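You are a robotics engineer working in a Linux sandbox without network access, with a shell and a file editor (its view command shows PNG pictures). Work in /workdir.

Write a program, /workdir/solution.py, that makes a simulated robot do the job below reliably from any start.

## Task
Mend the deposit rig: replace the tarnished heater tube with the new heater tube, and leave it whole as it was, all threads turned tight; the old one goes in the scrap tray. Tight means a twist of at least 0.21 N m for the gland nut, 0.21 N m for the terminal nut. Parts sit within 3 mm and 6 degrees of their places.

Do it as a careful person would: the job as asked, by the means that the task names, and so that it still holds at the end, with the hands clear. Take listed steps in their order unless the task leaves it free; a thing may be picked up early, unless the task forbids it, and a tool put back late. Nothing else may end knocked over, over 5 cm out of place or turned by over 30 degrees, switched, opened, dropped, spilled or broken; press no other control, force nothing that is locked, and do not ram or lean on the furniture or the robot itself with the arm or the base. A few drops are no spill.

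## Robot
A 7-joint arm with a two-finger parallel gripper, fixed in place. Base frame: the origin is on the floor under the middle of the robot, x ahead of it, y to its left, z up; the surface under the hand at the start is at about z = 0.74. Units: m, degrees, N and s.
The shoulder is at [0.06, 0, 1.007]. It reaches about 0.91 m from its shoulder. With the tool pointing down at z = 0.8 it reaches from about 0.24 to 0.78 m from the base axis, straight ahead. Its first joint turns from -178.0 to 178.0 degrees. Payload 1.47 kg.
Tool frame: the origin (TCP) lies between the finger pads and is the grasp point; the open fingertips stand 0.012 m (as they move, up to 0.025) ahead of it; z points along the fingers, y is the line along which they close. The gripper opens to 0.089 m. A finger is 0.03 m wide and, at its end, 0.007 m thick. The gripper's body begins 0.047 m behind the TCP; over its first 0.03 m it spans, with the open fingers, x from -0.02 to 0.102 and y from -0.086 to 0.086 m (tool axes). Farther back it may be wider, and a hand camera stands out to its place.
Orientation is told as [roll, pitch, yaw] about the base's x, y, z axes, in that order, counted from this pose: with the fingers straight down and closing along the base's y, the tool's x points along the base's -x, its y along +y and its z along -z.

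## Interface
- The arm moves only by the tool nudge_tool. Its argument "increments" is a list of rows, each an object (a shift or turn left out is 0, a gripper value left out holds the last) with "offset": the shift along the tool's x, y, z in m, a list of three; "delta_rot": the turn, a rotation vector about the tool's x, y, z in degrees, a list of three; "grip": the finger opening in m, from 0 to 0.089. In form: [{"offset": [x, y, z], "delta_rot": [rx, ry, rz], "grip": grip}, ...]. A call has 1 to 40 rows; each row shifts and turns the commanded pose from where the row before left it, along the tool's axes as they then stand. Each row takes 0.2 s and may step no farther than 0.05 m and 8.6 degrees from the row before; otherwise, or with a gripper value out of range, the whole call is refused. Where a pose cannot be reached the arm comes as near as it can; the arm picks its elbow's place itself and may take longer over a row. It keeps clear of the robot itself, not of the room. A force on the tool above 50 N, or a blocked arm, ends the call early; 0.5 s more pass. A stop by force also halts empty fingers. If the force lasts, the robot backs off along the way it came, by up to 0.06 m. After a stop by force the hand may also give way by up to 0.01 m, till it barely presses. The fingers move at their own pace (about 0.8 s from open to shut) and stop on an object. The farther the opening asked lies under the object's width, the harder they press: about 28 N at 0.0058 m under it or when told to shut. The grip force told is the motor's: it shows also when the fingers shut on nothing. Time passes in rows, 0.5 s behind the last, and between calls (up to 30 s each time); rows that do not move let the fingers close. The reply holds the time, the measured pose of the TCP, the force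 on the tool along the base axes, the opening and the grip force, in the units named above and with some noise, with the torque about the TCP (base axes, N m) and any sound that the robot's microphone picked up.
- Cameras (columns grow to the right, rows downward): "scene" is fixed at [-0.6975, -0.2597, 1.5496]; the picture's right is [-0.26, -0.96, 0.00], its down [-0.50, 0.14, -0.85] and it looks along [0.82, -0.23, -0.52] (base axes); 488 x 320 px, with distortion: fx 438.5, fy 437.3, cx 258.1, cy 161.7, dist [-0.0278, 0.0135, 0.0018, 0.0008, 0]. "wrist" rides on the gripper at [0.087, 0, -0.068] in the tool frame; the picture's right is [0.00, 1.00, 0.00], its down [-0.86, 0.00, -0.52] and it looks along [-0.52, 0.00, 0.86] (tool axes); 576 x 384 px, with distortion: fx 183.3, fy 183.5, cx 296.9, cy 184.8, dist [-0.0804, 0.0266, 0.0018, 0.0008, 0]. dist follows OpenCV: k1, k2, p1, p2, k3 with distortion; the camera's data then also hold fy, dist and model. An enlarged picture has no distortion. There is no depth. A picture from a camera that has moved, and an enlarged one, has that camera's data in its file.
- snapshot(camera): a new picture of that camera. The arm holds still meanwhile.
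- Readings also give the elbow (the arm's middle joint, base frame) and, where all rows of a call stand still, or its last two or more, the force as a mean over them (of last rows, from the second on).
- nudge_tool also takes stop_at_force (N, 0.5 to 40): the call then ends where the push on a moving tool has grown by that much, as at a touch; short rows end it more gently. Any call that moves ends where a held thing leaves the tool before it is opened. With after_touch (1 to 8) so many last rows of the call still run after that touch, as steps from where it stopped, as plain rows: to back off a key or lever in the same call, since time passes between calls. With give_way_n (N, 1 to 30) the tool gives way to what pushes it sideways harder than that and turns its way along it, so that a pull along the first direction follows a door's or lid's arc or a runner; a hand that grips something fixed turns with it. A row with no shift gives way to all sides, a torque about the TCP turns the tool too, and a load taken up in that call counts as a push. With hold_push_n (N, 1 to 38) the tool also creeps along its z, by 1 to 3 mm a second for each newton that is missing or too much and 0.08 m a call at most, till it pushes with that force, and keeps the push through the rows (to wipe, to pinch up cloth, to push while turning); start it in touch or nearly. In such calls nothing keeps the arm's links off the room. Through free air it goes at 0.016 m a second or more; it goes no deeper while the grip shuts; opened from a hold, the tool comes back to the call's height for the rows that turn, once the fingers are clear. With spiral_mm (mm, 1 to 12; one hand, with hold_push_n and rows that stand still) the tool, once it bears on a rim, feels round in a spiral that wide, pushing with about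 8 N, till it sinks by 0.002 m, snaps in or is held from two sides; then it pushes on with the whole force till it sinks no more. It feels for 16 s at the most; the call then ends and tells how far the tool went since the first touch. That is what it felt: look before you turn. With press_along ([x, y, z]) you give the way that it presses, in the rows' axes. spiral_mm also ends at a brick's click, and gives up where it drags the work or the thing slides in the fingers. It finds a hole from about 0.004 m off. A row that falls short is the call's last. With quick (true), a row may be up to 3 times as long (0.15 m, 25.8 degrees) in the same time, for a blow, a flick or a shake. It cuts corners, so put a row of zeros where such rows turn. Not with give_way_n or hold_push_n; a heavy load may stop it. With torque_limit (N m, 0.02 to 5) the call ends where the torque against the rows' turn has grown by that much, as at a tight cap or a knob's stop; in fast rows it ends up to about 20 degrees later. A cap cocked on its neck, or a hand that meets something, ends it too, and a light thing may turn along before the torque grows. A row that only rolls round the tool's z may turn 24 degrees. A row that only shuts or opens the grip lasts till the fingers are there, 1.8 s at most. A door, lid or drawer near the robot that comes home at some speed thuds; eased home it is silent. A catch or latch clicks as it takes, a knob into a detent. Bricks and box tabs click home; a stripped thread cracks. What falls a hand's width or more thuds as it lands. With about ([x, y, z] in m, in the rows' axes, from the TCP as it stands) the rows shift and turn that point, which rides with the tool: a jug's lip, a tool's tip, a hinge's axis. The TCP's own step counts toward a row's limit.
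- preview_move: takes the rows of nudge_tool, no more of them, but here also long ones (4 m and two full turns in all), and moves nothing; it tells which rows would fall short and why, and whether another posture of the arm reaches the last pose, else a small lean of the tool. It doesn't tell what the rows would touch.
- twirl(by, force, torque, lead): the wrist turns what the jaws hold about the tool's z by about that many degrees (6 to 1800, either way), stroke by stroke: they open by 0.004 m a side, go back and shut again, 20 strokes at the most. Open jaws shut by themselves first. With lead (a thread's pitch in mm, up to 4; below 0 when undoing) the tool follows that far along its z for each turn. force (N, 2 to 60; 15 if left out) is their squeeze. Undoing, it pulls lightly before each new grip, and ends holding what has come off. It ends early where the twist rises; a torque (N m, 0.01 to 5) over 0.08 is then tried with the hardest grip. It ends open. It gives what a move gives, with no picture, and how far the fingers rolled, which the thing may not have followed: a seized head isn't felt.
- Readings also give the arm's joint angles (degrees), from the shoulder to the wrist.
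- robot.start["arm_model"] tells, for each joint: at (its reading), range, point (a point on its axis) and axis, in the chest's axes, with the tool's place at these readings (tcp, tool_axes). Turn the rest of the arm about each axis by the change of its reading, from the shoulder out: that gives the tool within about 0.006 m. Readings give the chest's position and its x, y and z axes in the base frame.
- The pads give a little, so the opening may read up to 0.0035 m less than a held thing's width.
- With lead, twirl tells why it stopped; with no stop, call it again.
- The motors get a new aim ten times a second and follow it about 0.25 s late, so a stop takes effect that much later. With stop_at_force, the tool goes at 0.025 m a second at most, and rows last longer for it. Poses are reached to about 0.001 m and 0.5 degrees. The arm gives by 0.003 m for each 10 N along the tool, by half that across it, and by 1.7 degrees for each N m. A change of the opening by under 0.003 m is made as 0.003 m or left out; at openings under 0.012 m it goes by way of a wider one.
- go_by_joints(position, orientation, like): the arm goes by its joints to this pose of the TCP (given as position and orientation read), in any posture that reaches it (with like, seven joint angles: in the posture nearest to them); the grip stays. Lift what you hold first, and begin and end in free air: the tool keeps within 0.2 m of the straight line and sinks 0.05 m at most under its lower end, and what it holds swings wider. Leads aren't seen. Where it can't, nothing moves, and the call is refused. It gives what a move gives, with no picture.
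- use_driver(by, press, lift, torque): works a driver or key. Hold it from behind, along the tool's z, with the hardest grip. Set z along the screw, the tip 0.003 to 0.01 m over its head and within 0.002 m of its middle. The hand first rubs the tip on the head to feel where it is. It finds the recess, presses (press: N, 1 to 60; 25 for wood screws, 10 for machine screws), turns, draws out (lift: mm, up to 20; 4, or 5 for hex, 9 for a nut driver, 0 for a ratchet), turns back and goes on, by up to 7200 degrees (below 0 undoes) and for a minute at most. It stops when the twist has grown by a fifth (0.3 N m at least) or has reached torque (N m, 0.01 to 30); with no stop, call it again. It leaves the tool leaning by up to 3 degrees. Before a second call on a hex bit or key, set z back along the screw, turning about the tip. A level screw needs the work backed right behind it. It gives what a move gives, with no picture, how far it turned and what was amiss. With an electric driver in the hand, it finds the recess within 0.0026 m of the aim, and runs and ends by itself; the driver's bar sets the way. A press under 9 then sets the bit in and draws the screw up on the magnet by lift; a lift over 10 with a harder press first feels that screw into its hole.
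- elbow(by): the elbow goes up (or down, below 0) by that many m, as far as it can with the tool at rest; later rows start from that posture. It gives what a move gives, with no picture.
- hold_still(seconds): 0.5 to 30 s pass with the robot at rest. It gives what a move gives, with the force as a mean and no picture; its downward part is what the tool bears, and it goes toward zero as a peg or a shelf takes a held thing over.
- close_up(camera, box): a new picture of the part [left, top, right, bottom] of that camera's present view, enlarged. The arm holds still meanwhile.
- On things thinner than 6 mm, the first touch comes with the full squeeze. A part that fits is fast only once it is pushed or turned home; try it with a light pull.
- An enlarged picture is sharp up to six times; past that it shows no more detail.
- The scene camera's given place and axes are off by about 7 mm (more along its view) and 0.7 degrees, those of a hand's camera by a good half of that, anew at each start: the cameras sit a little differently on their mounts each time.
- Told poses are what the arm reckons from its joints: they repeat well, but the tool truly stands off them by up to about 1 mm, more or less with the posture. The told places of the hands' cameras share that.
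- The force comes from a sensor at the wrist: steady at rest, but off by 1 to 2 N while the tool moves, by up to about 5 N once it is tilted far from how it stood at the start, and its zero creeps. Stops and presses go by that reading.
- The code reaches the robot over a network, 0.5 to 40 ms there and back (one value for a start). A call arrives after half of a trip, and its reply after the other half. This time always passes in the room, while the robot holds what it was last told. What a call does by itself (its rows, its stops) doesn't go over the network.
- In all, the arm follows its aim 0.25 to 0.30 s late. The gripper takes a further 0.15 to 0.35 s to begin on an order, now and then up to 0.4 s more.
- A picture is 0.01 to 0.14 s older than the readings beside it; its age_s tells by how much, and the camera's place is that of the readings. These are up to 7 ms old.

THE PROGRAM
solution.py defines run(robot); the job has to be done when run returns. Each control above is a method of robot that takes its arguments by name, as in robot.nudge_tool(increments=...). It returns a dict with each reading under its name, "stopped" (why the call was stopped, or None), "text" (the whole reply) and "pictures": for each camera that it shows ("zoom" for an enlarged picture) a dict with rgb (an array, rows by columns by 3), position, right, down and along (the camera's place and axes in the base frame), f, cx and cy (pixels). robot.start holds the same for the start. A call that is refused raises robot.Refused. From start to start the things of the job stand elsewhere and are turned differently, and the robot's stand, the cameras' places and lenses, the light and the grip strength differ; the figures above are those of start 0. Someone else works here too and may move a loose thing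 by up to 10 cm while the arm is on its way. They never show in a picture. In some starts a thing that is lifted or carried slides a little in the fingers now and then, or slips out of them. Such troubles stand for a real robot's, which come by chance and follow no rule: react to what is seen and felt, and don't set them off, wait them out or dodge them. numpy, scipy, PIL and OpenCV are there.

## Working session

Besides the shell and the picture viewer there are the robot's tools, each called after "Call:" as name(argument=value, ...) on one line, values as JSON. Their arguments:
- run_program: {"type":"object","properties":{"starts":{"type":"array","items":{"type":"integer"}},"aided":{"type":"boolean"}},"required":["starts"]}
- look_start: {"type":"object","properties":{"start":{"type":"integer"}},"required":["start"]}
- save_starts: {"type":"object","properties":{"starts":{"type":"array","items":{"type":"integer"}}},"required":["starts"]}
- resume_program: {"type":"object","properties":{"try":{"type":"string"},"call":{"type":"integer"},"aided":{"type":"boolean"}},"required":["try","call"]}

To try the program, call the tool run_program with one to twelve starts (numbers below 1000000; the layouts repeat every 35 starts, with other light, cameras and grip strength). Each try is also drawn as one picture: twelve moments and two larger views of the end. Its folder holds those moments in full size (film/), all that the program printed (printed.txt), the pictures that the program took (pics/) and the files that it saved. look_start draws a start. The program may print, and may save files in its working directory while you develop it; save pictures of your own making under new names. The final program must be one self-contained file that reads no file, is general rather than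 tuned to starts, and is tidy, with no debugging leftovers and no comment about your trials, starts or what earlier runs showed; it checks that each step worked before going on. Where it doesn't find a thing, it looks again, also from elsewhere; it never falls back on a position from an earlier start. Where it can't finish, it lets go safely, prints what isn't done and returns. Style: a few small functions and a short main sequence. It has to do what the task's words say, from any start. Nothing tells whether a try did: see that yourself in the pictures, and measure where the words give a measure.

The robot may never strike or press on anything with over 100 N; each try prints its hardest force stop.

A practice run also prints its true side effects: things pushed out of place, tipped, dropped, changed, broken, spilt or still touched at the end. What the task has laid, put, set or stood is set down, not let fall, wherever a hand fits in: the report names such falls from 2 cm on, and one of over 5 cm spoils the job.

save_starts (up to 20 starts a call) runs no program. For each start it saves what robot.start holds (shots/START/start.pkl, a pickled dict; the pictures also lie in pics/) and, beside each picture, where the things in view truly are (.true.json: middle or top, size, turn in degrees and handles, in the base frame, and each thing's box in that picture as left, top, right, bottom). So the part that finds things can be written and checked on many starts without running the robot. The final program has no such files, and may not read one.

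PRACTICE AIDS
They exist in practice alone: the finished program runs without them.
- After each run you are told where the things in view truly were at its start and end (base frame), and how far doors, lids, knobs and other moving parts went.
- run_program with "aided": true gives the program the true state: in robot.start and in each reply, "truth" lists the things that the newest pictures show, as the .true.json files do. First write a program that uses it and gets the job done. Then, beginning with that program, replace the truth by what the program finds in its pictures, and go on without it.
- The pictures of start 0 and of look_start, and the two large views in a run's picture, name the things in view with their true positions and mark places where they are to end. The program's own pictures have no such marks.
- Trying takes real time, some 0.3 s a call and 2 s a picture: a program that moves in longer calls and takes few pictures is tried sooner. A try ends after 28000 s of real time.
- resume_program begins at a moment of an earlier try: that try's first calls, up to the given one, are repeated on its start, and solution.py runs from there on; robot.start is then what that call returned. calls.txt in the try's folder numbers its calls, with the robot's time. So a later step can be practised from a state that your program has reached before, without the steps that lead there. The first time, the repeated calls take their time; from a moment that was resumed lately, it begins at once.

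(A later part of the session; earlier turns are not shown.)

View /workdir/runs/028_start14/film.png

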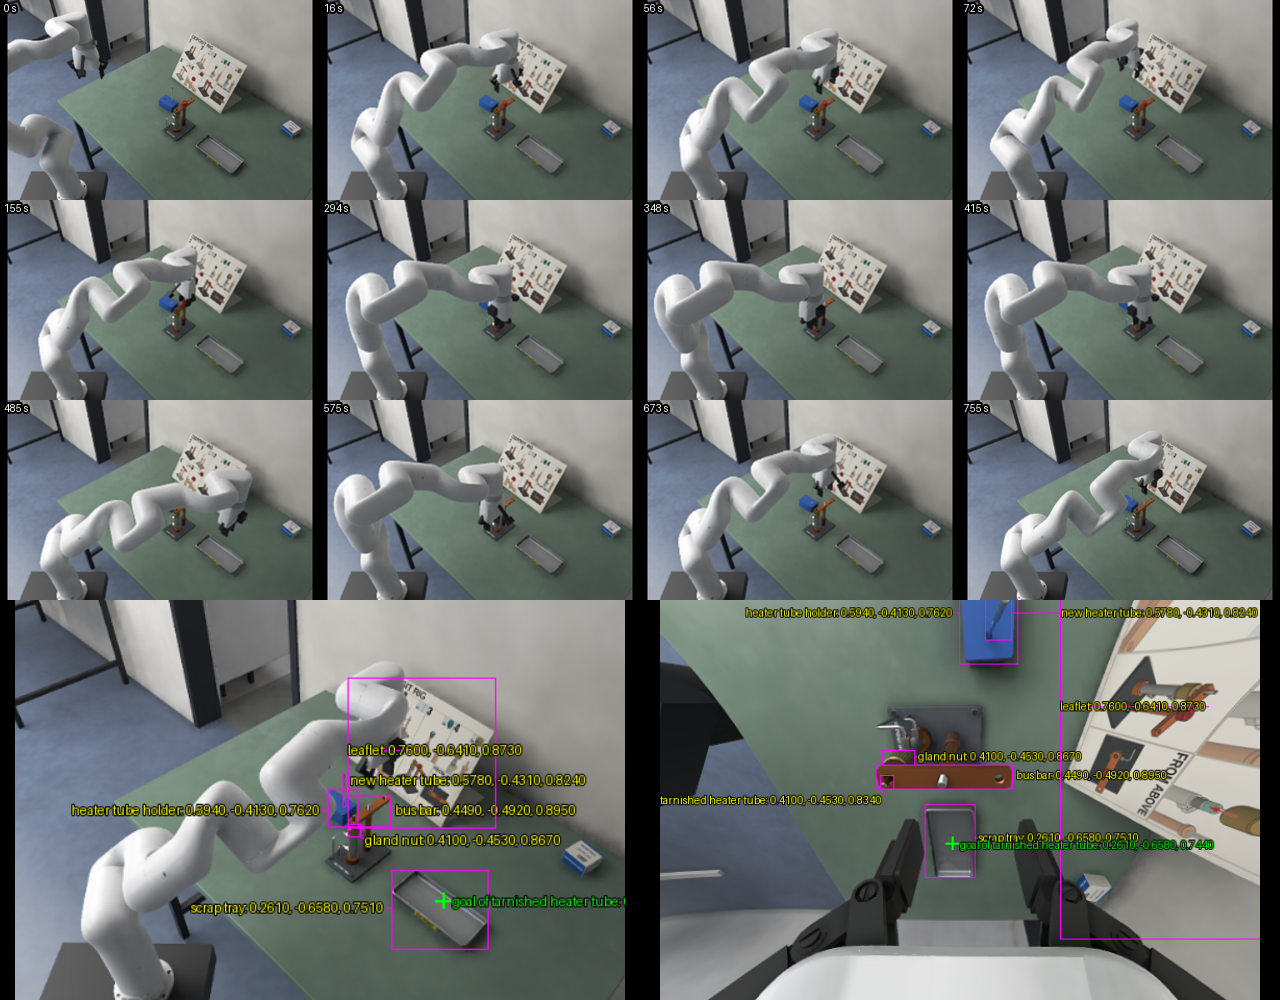

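```bash
cd /workdir; wc -l dev/p*.py; cat dev/p1_motion.py
```

```text
  225 dev/p1_motion.py
  333 dev/p2_vision.py
  661 dev/p3_job.py
   14 dev/pick.py
 1233 total
"""Replaces the tarnished heater tube of the deposit rig.

The rig is taken apart (terminal nut, bus bar, gland nut, insulator bush, tube) and put together again in the order
of its leaflet. Parts are measured by fitting their outlines to enlarged pictures of the hand camera.
"""
from collections import namedtuple
from contextlib import suppress
from dataclasses import dataclass, replace
from functools import partial
from itertools import product

import cv2
import numpy as np
from scipy.optimize import least_squares
from scipy.spatial.transform import Rotation
import pickle, time  # DEV
LOG = open('log.txt', 'w')  # DEV
TRUTH, SHOTS = {}, []  # DEV
def log(*a): print(*[np.round(x, 4).tolist() if isinstance(x, (np.ndarray, float)) else x for x in a], file=LOG, flush=True)  # DEV
def keep(view): view.n = len(SHOTS); SHOTS.append(dict(n=view.n, truth=dict(TRUTH), fits=[], **{k: getattr(view, k) for k in ('eye', 'axes', 'focus', 'centre', 'dist', 'tcp', 'tool', 'rgb')}))  # DEV
def note(view, shape, p0, a0, p, a): hasattr(view, 'n') and SHOTS[view.n]['fits'].append(dict(shape=[k for k, v in globals().items() if v is shape], p0=p0, a0=a0, p=p, a=a, score=view.score(shape, p, a), pixels=view.outline(shape, p, a)[1]))  # DEV
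def dump(): pickle.dump([dict(s, rgb=cv2.imencode('.jpg', s['rgb'], [1, 97, cv2.IMWRITE_JPEG_SAMPLING_FACTOR, cv2.IMWRITE_JPEG_SAMPLING_FACTOR_444])[1]) for s in SHOTS], open('shots.pkl', 'wb'))  # DEV
class Counted:  # DEV
    def __init__(s, robot): s.r, s.calls, s.start, s.Refused = robot, 0, robot.start, robot.Refused  # DEV
    def __getattr__(s, k):  # DEV
        def call(**kw): s.calls += 1; return getattr(s.r, k)(**kw)  # DEV
        return call  # DEV
def save(job, done, name):  # DEV
    job.arm.rest(); log('=====', done, name, 'call', job.arm.robot.calls, 't', job.arm.reply['time_s']); b = job.bench  # DEV
    pickle.dump(dict(calls=job.arm.robot.calls, error=job.camera.error, whole=job.camera.whole.__dict__, bench=(b.bore, b.yaw, b.tray and tuple(b.tray), b.holder and tuple(b.holder)), parts=[(p.home, p.place, p.axes) for p in b.parts]), open(f'state{done}.pkl', 'wb'))  # DEV
def restore(job, path):  # DEV
    s = pickle.load(open(path, 'rb')); b = job.bench; job.arm.robot.calls = s['calls']; job.camera.error = s['error']; job.camera.whole.__dict__ = s['whole']  # DEV
    b.bore, b.yaw, b.tray, b.holder = *s['bench'][:2], *[f and Fit(*f) for f in s['bench'][2:]]  # DEV
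    for p, v in zip(b.parts, s['parts']): p.home, p.place, p.axes = v  # DEV
def resume(job): return 0  # DEV
def true(name): t = TRUTH.get(name.replace(' tube', ' heater tube') if name.endswith(' tube') else name); return t and [t.get(k) for k in ('centre', 'foot_top_z', 'yaw', 'tilt')]  # DEV

TABLE = 0.74
TRAVEL = 0.985                              # height of the TCP at which a held part clears the rig
FINGERTIPS = 0.025                          # ahead of the TCP, with the fingers nearly shut
SHOULDER = np.array([0.06, 0.0, 1.007])
UP = np.array([0.0, 0.0, 1.0])
LEVEL = np.eye(3)
TRIES = 5                                   # of each step


class Trouble(Exception):
    """A step has not worked."""


# ---------------------------------------------------------------- geometry

def wrap(angle):
    return (angle + 180) % 360 - 180


def turn(axis, angle):
    return Rotation.from_euler(axis, angle, degrees=True).as_matrix()


def heading(vector):
    return np.degrees(np.arctan2(vector[1], vector[0]))


def bearing(point):
    return heading(point - SHOULDER)


def towards(angle):
    return turn('z', angle)[:, 0]


def at_height(point, z):
    return np.array([point[0], point[1], z])


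def apart(a, b):
    return np.hypot(a[0] - b[0], a[1] - b[1])


def hand(side, lean=0.0):
    """Tool axes with the fingers down, the camera on that side and the hand leaning towards the camera."""
    return turn('z', side) @ np.diag([1.0, -1.0, -1.0]) @ turn('y', -lean)


def camera_side(axes):
    return heading(axes[:, 1]) + 90


def overreach(point, axes):
    """How far a pose lies beyond the stretched arm."""
    x, y, z = axes.T @ (SHOULDER - point) + [0, 0, 0.247]
    return np.hypot(np.hypot(x, y) - 0.076, z) - 0.641


def within_reach(point, axes):
    for _ in range(4):
        point = point - towards(bearing(point)) * max(0.0, overreach(point, axes))
    return point


# ---------------------------------------------------------------- the arm

class Arm:
    """Moves the tool to poses of the base frame.

    `tcp` and `axes` are the measured pose. Rows count from the commanded pose, about which the measured one
    scatters, so that is kept as a running mean in `aim` and `aim_axes`.
    """

    def __init__(self, robot):
        self.robot = robot
        self.restart(robot.start)

    def read(self, reply, what=''):
        self.reply = reply
        self.tcp = np.array(reply['position'])
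        self.axes = turn('xyz', reply['orientation']) @ np.diag([-1.0, 1.0, -1.0])
        self.width = reply['grip_width']
        TRUTH.update({t['name']: t for t in reply.get('truth') or []})  # DEV
        extra = [l for l in reply['text'].split('\n') if l.split(':')[0] not in ('time_s', 'position', 'orientation', 'ft_force', 'wrist_torque', 'grip_width', 'grasp_force', 'joint angles', 'elbow', 'chest position', 'chest axes', 'stopped', 'mean force', "joints allow a turn about the tool's z of") and not l.startswith('stopped in row')]  # DEV
        log('   .', what, 't', reply['time_s'], reply['position'], reply['orientation'], 'F', reply['ft_force'], 'T', reply['wrist_torque'], 'w', reply['grip_width'], reply['grasp_force'], 'q7', reply['joint angles'][6], 'STOP ' + reply['stopped'].split(';')[0] if reply['stopped'] else '', ' | '.join(extra))  # DEV
        return reply

    def restart(self, reply):
        self.read(reply)
        self.aim, self.aim_axes, self.readings = self.tcp, self.axes, 0
        return reply

    def roll_after(self, point, swing):
        """About where the last joint stands after a move to that point with the hand swung round that far."""
        return self.reply['joint angles'][6] + wrap(bearing(point) - bearing(self.aim)) - swing

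    def path(self, point, axes, step):
        """Poses up to the given one, turning the way round that the last joint allows."""
        swing = wrap(camera_side(axes) - camera_side(self.aim_axes))
        roll = self.roll_after(point, swing)
        if abs(swing) > 20 and abs(roll) > 180:
            swing += 360 * np.sign(roll)
        tilt = Rotation.from_matrix(self.aim_axes.T @ turn('z', -swing) @ axes).as_rotvec()
        angle = abs(swing) + np.degrees(np.linalg.norm(tilt))
        count = int(np.ceil(max(1, np.linalg.norm(point - self.aim) / step, angle / 8)))
        return [(self.aim + (point - self.aim) * k,
                 turn('z', swing * k) @ self.aim_axes @ Rotation.from_rotvec(tilt * k).as_matrix())
                for k in np.arange(1, count + 1) / count]

    def rows(self, poses):
        starts = [(self.aim, self.aim_axes)] + poses
        return [{'offset': (a.T @ (q - p)).tolist(),
                 'delta_rot': Rotation.from_matrix(a.T @ b).as_rotvec(degrees=True).tolist()}
                for (p, a), (q, b) in zip(starts, poses)]

    def go(self, point, axes=None, step=0.035, touch=None):
        """Moves in a straight line, in free air as far as the arm reaches; False if a touch of `touch` N ends it."""
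        poses = self.path(point, self.aim_axes if axes is None else axes, step)
        if not touch:
            poses = [(within_reach(*pose), pose[1]) for pose in poses]
        limit = {'stop_at_force': touch} if touch else {}
        for first in range(0, len(poses), 40):
            leg = poses[first:first + 40]
            reply = self.read(self.robot.nudge_tool(increments=self.rows(leg), **limit))
            end, end_axes = leg[-1]
            if 'out of reach' in reply['text']:
                self.restart(reply)
                raise Trouble('a pose is out of reach')
            if reply['stopped']:
                self.stop_on_line(end, end_axes)
                if 'as was asked' in reply['stopped']:
                    return False
                raise Trouble('a move was stopped: ' + reply['stopped'].split(';')[0])
            self.aim, self.aim_axes = end, end_axes
            if not touch:
                self.readings = min(self.readings + 1, 10)
                error = Rotation.from_matrix(end_axes.T @ self.axes).as_rotvec()
                self.aim = end + (self.tcp - end) / self.readings
                self.aim_axes = end_axes @ Rotation.from_rotvec(error / self.readings).as_matrix()
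        return True

    def stop_on_line(self, end, end_axes):
        way = end - self.aim
        if np.linalg.norm(way) < 1e-4 or np.abs(end_axes - self.aim_axes).max() > 0.02:
            self.restart(self.reply)
        else:
            self.aim = self.aim + way * ((self.tcp - self.aim) @ way) / (way @ way)

    def travel(self, point, axes, height=TRAVEL):
        """Up, across at that height, and down to the pose."""
        if apart(point, self.aim) > 0.02 or np.abs(axes - self.aim_axes).max() > 0.2:
            if self.aim[2] < height - 0.005:
                self.go(at_height(self.aim, height))
            self.go(at_height(point, max(height, point[2])), axes)
        self.go(point, axes)

    def grip(self, width):
        self.read(self.robot.nudge_tool(increments=[{'grip': width}]))

    def rest(self):
        return self.read(self.robot.hold_still(seconds=0.5))

    def feel(self):
        """Presses down and feels round for the hole that a held part has just missed."""
        self.restart(self.robot.nudge_tool(increments=[{}] * 3, hold_push_n=10, spiral_mm=4,
                                           press_along=(self.aim_axes.T @ -UP).tolist()))

    def twirl(self, **how):
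        """Turns a nut until something ends that, and tells what. The fingers are kept from climbing off it."""
        highest = self.aim[2] + 0.006
        for _ in range(8):
            stop = self.restart(self.robot.twirl(force=20, **how))['stopped']
            if stop or self.width > 0.06:
                break
            if self.aim[2] > highest + 0.001:
                self.go(at_height(self.aim, highest), touch=5)
        return stop or ''

    def unfold(self, point):
        """Takes an easy posture, with the camera outwards and the last joint in the middle of its range."""
        side = bearing(point)
        point = within_reach(point, hand(side))
        try:
            self.restart(self.robot.go_by_joints(position=point.tolist(), orientation=[0, 0, wrap(side + 180)],
                                                 like=[side, 0, 0, 90, 0, 90, 0]))
        except self.robot.Refused:
            self.go(point, hand(side))
```

```bash
cd /workdir; cat dev/p2_vision.py
```

```text
# ---------------------------------------------------------------- shapes
# A shape maps the eye's place in the thing's own frame to the points and tangents of the edges seen from there.

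def ring(radius, centre):
    angle = np.linspace(0, 2 * np.pi, int(24 + 3000 * radius), endpoint=False)
    cos, sin = np.cos(angle), np.sin(angle)
    return np.c_[cos, sin, 0 * cos] * radius + centre, np.c_[-sin, cos, 0 * cos]


def line(start, end, spacing):
    start, way = np.array(start, float), np.subtract(end, start)
    length = np.linalg.norm(way)
    along = np.linspace(0, 1, int(4 + length / spacing))[:, None]
    return start + along * way, np.tile(way / length, (len(along), 1))


def joined(edges):
    return tuple(np.vstack(part) for part in zip(*edges))


def turned(profile, rings, walls):
    """A turned part. In mm: profile and rings as (height, radius), walls as (from, to, radius)."""
    heights, radii = np.array(profile).T / 1000
    circles = [ring(radius, height * UP) for height, radius in np.array(rings) / 1000]

    def shape(eye):
        sides = []
        for low, high, radius in np.array(walls) / 1000:
            graze = np.degrees(np.arccos(radius / max(radius, np.hypot(*eye[:2]))))
            for rim in (radius * towards(heading(eye) + graze), radius * towards(heading(eye) - graze)):
                sides.append(line(rim + low * UP, rim + high * UP, 0.0025))
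        points, tangents = joined(circles + sides)
        sight = (eye - points) / np.linalg.norm(eye - points, axis=1, keepdims=True)
        probe = points[:, None] + sight[:, None] * np.geomspace(0.001, 0.05, 20)[:, None]
        solid = np.interp(probe[..., 2], heights, radii, left=0, right=0) - 0.0002
        seen = (np.hypot(probe[..., 0], probe[..., 1]) >= solid).all(axis=1)
        return points[seen], tangents[seen]
    return shape


def block(length, width, height, corner, holes=(), solid=True):
    """The top of a block with round corners and its near lower edges. In mm: holes as (along, height, radius)."""
    length, width, height, corner = np.array([length, width, height, corner]) / 1000

    def shape(eye):
        edges = [ring(radius / 1000, [along / 1000, 0, z / 1000]) for along, z, radius in holes]
        for angle, out, half in ((0, length, width), (90, width, length), (180, length, width), (270, width, length)):
            middle, run = towards(angle) * out / 2, towards(angle + 90) * (half / 2 - corner)
            near = solid and (eye - middle) @ towards(angle) > 0.01
            edges += [line(middle - run + z * UP, middle + run + z * UP, length / 30) for z in [height] + [0] * int(near)]
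        return joined(edges)
    return shape


def tube_shape(lowest):
    """A heater tube, thick at its ends, as far as it stands out above `lowest` mm."""
    rings = [(0, 2.2), (1, 3), (48, 3), (113, 3), (160, 3), (161, 2.2)]
    walls = [(2, 46, 3), (52, 109, 1.95), (115, 159, 3)]
    return turned([(0, 2.2), (1, 3), (48, 3), (50, 1.95), (111, 1.95), (113, 3), (160, 3), (161, 2.2)],
                  [r for r in rings if r[0] > lowest and r[0] not in (48, 113)],
                  [(max(low, lowest), high, radius) for low, high, radius in walls if high > lowest])


NUT = turned([(0, 9.8), (3.2, 9.8), (3.3, 14.3), (16, 14.2), (17, 13.1)],
             [(17, 4.3), (17, 13.1), (16, 14.15), (3.3, 14.4), (0, 9.8), (0, 4.3)], [(4, 15, 14.45)])
GLAND = turned([(0, 14.2), (1.2, 15.3), (23.8, 15.2), (25, 14.1)],
               [(25, 4.1), (25, 14.1), (23.8, 15.15), (1.2, 15.45), (0, 14.2), (0, 8)], [(2, 23, 15.45)])
BUSH = turned([(0, 4.7), (0.8, 5.4), (7.6, 5.4), (7.7, 7.5), (16.7, 7.5), (17, 7.25)],
              [(17, 7.18), (17, 4.43), (7.7, 7.52), (0.8, 5.38), (0, 3.3)], [(8.5, 16, 7.48), (1.5, 7, 5.38)])
TUBE = tube_shape(-1)
TUBE_TOP = tube_shape(124)
BAR = block(134.8, 22.4, 10, 4, [(along, *rim) for along in (-55, 0, 55) for rim in ((10, 5.4), (9, 4.3))])
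HOLDER = block(96, 60, 44, 5, [(-24, 44, 4), (24, 44, 4)])
TRAY = block(218, 98, 22, 14, solid=False)


# ---------------------------------------------------------------- pictures

Fit = namedtuple('Fit', 'score place axes')
SEEN = 0.45                                 # an outline with this score has probably been seen
CLEAR = 0.6                                 # ... and with this score surely
GRID = 0.002


def tinted(rgb, tint):
    """How much each pixel has that tint, given as a box in (log red/green, log green/blue)."""
    red, green, blue = np.log(cv2.GaussianBlur(rgb.astype(np.float32), (0, 0), 0.7) + 8).transpose(2, 0, 1)
    (a0, a1), (b0, b1) = tint
    a, b = red - green, green - blue
    return np.clip(np.minimum.reduce([a - a0, a1 - a, b - b0, b1 - b]) / 0.1 + 0.5, 0, 1)


RED = ((0.45, 3.0), (-0.45, 0.3))
COPPER = ((0.22, 1.1), (0.3, 2.0))
BRASS = ((-0.15, 0.28), (0.38, 2.0))
TEAL = ((-3.0, -0.55), (-0.22, 0.25))
BLUE = ((-2.0, -0.2), (-2.0, -0.45))


class View:
    """A picture and the place that it was taken from."""

    def __init__(self, picture, eye=None, axes=None):
        self.rgb = picture['rgb']
        self.eye = np.array(picture['position']) if eye is None else eye
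        self.axes = told_axes(picture) if axes is None else axes
        self.focus = np.array([picture['f'], picture.get('fy', picture['f'])])
        self.centre = np.array([picture['cx'], picture['cy']])
        self.dist = picture.get('dist')
        fine, coarse = (cv2.GaussianBlur(self.rgb.astype(np.float32), (0, 0), blur) for blur in (1.0, 5.0))
        self.slopes = [cv2.Sobel(fine, -1, dx, 1 - dx, scale=1 / 8) / (coarse + 25) for dx in (1, 0)]

    def project(self, points):
        local = (points - self.eye) @ self.axes
        flat = local[..., :2] / np.maximum(local[..., 2:], 1e-3)
        if self.dist is not None:
            square = np.minimum((flat ** 2).sum(axis=-1, keepdims=True), 9)
            flat = flat * (1 + self.dist[0] * square + self.dist[1] * square ** 2)
        return flat * self.focus + self.centre

    def scale(self, point):
        return self.focus[0] / ((point - self.eye) @ self.axes[:, 2])

    def outline(self, shape, place, axes):
        """The shape's edge points, their pixels and the edges' normals in the picture."""
        points, tangents = shape(axes.T @ (self.eye - place))
        pixels = self.project(place + points @ axes.T)
        run = self.project(place + (points + 1e-4 * tangents) @ axes.T) - pixels
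        run /= np.linalg.norm(run, axis=1, keepdims=True) + 1e-12
        return points, pixels, np.c_[-run[:, 1], run[:, 0]]

    def edginess(self, pixels, normals):
        """From 0 to 1: how clearly edges run through these pixels."""
        dx, dy = (sample(slope, pixels) for slope in self.slopes)
        nx, ny = normals[..., :1].astype(np.float32), normals[..., 1:].astype(np.float32)
        step = np.linalg.norm(dx * nx + dy * ny, axis=-1) - 0.5 * np.linalg.norm(dx * ny - dy * nx, axis=-1)
        step = np.maximum(step, 0)
        return step / (step + 0.03)

    def score(self, shape, place, axes):
        return float(self.edginess(*self.outline(shape, place, axes)[1:]).mean())

    def share(self, tint, shape, fit):
        """How much of a fitted shape has that tint."""
        pixels = self.outline(shape, fit.place, fit.axes)[1]
        inside = [pixels + (np.roll(pixels, len(pixels) // k, axis=0) - pixels) * 0.3 for k in (2, 3, 5)]
        return float(sample(tinted(self.rgb, tint), np.array(inside)).mean())

    def floor_plan(self, z):
        """A grid of level points at that height round the eye, and their colours."""
        steps = np.arange(-0.45, 0.45, GRID)
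        grid = np.stack(np.meshgrid(steps, steps, [0.0]), axis=-1)[:, :, 0] + at_height(self.eye, z)
        return grid, sample(self.rgb, self.project(grid))

    def patches(self, tint, z, area):
        """Where patches of that tint lie, taken to be at height z, the likeliest for that area first."""
        grid, plan = self.floor_plan(z)
        _, labels, stats, _ = cv2.connectedComponentsWithStats((tinted(plan, tint) > 0.5).astype(np.uint8))
        misfit = np.abs(np.log(stats[:, cv2.CC_STAT_AREA] * GRID ** 2 / area))
        return [grid[labels == k].mean(axis=0) for k in np.argsort(misfit) if k and misfit[k] < 1.6]

    def streaks(self, z, length):
        """The middles of thin straight things of that length, the clearest first."""
        grid, plan = self.floor_plan(z)
        ground = cv2.medianBlur(plan, 11).astype(np.float32)
        thin = np.minimum(np.abs(plan - ground).sum(axis=2) / (0.2 * ground.sum(axis=2) + 10), 1)
        x, y = np.mgrid[-55:56, -55:56][::-1] * GRID
        scores = np.zeros_like(thin)
        for angle in np.radians(range(0, 180, 2)):
            along, across = np.abs([x * np.cos(angle) + y * np.sin(angle), y * np.cos(angle) - x * np.sin(angle)])
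            body = (along < length / 2) & (across < 0.002)
            beyond = (np.abs(along - length / 2 - 0.015) < 0.01) & (across < 0.002)
            beside = (along < length / 2) & (np.abs(across - 0.012) < 0.002)
            kernel = body / body.sum() - 0.7 * beyond / beyond.sum() - 0.7 * beside / beside.sum()
            scores = np.maximum(scores, cv2.filter2D(thin, -1, kernel))
        peaks = (scores > 0.25) & (scores == cv2.dilate(scores, np.ones((21, 21))))
        log('      streaks', [(round(float(s), 2), np.round(p[:2], 3).tolist()) for s, p in sorted(zip(scores[peaks], grid[peaks]), key=lambda k: -k[0])[:6]])  # DEV
        return grid[peaks][np.argsort(-scores[peaks])]


def told_axes(picture):
    return Rotation.from_matrix(np.column_stack([picture[k] for k in ('right', 'down', 'along')])).as_matrix()


def sample(image, pixels):
    rows = pixels.reshape(-1, pixels.shape[-2], 2).astype(np.float32)
    return cv2.remap(image, rows, None, cv2.INTER_LINEAR).reshape(pixels.shape[:-1] + image.shape[2:])


def search(view, shape, poses, reach, plane=LEVEL[:2]):
    """The best match of a shape, over the given poses (place, axes) and over shifts in a plane."""
    scale = view.scale(poses[0][0])
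    while True:
        steps = np.linspace(-reach, reach, int(np.clip(reach * scale, 13, 101)) | 1)
        shifts = np.stack(np.meshgrid(steps, steps), axis=-1).reshape(-1, 2) @ plane
        fits = []
        for place, axes in poses:
            points, _, normals = view.outline(shape, place, axes)
            scores = view.edginess(view.project(place + points @ axes.T + shifts[:, None]), normals).mean(axis=1)
            fits.append(Fit(float(scores.max()), place + shifts[scores.argmax()], axes))
        fits.sort(key=lambda fit: -fit.score)
        poses, reach = [fit[1:] for fit in fits[:8]], 1.5 * (steps[1] - steps[0])
        if reach * scale < 1.5:
            return fits[0]


def nearest_edges(view, shape, place, axes, window):
    points, pixels, normals = view.outline(shape, place, axes)
    offsets = np.arange(-window, window + 0.1, 0.25)
    across = view.edginess(pixels[:, None] + normals[:, None] * offsets[:, None], normals[:, None])
    peaks = np.where((across >= np.roll(across, 1, 1)) & (across > np.roll(across, -1, 1)), across, 0)
    peaks[:, [0, -1]] = 0
    pick = (peaks * np.exp(-0.5 * (offsets / window) ** 2)).argmax(axis=1)
    return points, pixels + normals * offsets[pick, None], normals, peaks[np.arange(len(pick)), pick]


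def refine(view, shape, fit, leeway, frame=LEVEL, pivot=0.0):
    """Draws a fit onto the picture's edges.

    `leeway` is how far it may be off along (mm) and about (degrees) the frame's axes, 0 where it is known. It turns
    about the point of its own z at `pivot`.
    """
    def pose(x):
        x = x * leeway
        axes = Rotation.from_rotvec(frame @ x[3:], degrees=True).as_matrix() @ fit.axes
        return fit.place + frame @ x[:3] / 1000 + pivot * (fit.axes - axes)[:, 2], axes

    def misfit(x, points, pixels, normals, weights):
        place, axes = pose(x)
        return np.r_[x, weights * ((view.project(place + points @ axes.T) - pixels) * normals).sum(axis=1)]

    x = np.zeros(6)
    for window in (6, 4, 3, 2, 2):
        edges = nearest_edges(view, shape, *pose(x), window)
        x = least_squares(misfit, x, args=edges, loss='soft_l1', f_scale=0.7, max_nfev=15).x
    note(view, shape, fit.place, fit.axes, *pose(x))  # DEV
    return Fit(view.score(shape, *pose(x)), *pose(x))


class HandCamera:
    """Takes enlarged pictures, and corrects them for how the camera sits on its mount."""
    PLACE = np.array([0.0865, 0.0, -0.068])
    AXES = Rotation.from_matrix([[0, -0.856, -0.517], [1, 0, 0], [0, -0.517, 0.856]]).as_matrix()

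    def __init__(self, arm):
        self.arm = arm
        if 'wrist' not in arm.robot.start.get('pictures', {}): arm.robot.start['pictures'] = arm.robot.r.snapshot(camera='wrist')['pictures']  # DEV
        self.whole = View(arm.robot.start['pictures']['wrist'])
        self.error = np.zeros(6)

    def pose(self, tcp, axes, error):
        return (tcp + axes @ (self.AXES.T @ self.PLACE + error[:3]),
                axes @ Rotation.from_rotvec(error[3:]).as_matrix())

    def view(self, picture):
        view = View(picture, *self.pose(self.arm.tcp, told_axes(picture), self.error))
        view.tcp, view.told = self.arm.tcp, told_axes(picture)
        view.tool = view.told @ self.AXES.T
        keep(view)  # DEV
        return view

    def overview(self):
        self.arm.rest()
        return self.view(self.arm.robot.snapshot(camera='wrist')['pictures']['wrist'])

    def look(self, shape, poses, margin):
        """An enlarged picture that takes in a shape in all these poses, with that much room round it."""
        self.arm.rest()
        whole = self.whole
        whole.eye, whole.axes = self.pose(self.arm.tcp, self.arm.axes @ self.AXES, self.error)
        size = np.array(whole.rgb.shape[1::-1])
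        points = np.vstack([place + whole.outline(shape, place, axes)[0] @ axes.T for place, axes in poses])
        pixels = np.vstack([whole.project(points + k * margin * way) for way in whole.axes.T[:2] for k in (-1, 1)])
        low, high = np.clip([pixels.min(axis=0), pixels.max(axis=0)], 0, size)
        half = size / 2 * np.clip(((high - low) / size).max(), 1 / 6, 0.9)
        middle = np.clip((low + high) / 2, half, size - half)
        reply = self.arm.robot.close_up(camera='wrist', box=[int(k) for k in (*(middle - half), *(middle + half))])
        TRUTH.update({t['name']: t for t in reply.get('truth') or []})  # DEV
        return self.view(reply['pictures']['zoom'])

    def sight(self, shape, poses, reach, tint=None, leeway=(2, 2, 0, 0, 0, 3)):
        """Measures a thing that is within `reach` of one of these poses; None if it is not there."""
        view = self.look(shape, poses, reach + 0.003)
        fit = refine(view, shape, search(view, shape, poses, reach), leeway)
        log('      sight', view.n, fit.score, tint and view.share(tint, shape, fit), fit.place, 'z', fit.axes[:, 2], 'yaw', heading(fit.axes[:, 0]))  # DEV
        return fit if fit.score > SEEN and (not tint or view.share(tint, shape, fit) > 0.3) else None

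    def calibrate(self, views, shape, place):
        """Finds the mount's error from views of one fixed thing of known height, and returns where that stands."""
        poses = [(place + rise * UP, LEVEL) for rise in np.arange(-0.014, 0.015, 0.002)]
        fits = [refine(view, shape, search(view, shape, poses, 0.028), (15, 15, 15, 1, 1, 0)) for view in views]
        seen = [(view, view.axes.T @ (fit.place - view.eye)) for view, fit in zip(views, fits) if fit.score > CLEAR]

        def misfit(x):
            cameras = [(*self.pose(view.tcp, view.told, x[:6]), local) for view, local in seen]
            gaps = [eye + axes @ local - at_height(x[6:], place[2]) for eye, axes, local in cameras]
            return np.r_[np.ravel(gaps) / 0.0004, x[:3] / 0.004, x[3:6] / 0.007]

        best = least_squares(misfit, np.r_[self.error, place[:2]], x_scale=1e-3, loss='soft_l1')
        log('calibrate', best.x * 1000, [round(f.score, 2) for f in fits], np.round(best.fun[:-6] * 0.4, 1))  # DEV
        if len(seen) < len(views) - 1 or np.abs(best.fun).max() > 4:
            raise Trouble('the views of the rig disagree')
        self.error = best.x[:6]
        return at_height(best.x[6:], place[2])


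def rig_guesses(view):
    """Where the post may stand and how the rig is turned, by the colours of nuts, bar and post: the best first."""
    red, copper, brass = (cv2.dilate(tinted(view.rgb, tint), np.ones((2, 2))) for tint in (RED, COPPER, BRASS))
    steps = np.arange(-0.85, 0.85, 0.004)
    grid = np.stack(np.meshgrid(steps, steps, [0.0]), axis=-1)[:, :, 0]
    places = grid[(sample(red, view.project(grid + 0.91 * UP)) > 0.5) & (np.linalg.norm(grid, axis=2) < 0.9)]
    guesses = []
    for place in places:
        yaws = bearing(place) + np.arange(-75, 76, 5)
        ways = np.array([towards(yaw) for yaw in yaws])[:, None]

        def share(image, spots):
            along, z = np.array(spots).T[:, :, None]
            return sample(image, view.project(place + ways * along + z * UP)).mean(axis=1)

        scores = (share(red, [(0, 0.905), (0, 0.915), (0.008, 0.912), (-0.008, 0.912)])
                  + share(copper, [(k, 0.897) for k in (-0.06, -0.042, -0.028, 0.028, 0.042, 0.06)]) * 2
                  + share(copper, [(0, z) for z in (0.8, 0.82, 0.84, 0.86)])
                  + share(brass, [(-0.055, 0.86), (-0.055, 0.87)]))
        guesses.append((scores.max(), at_height(place, TABLE), yaws[scores.argmax()]))
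    best = []
    for guess in sorted(guesses, key=lambda g: -g[0]):
        if all(apart(guess[1], other[1]) > 0.05 for other in best):
            best.append(guess)
    return best[:3]
```

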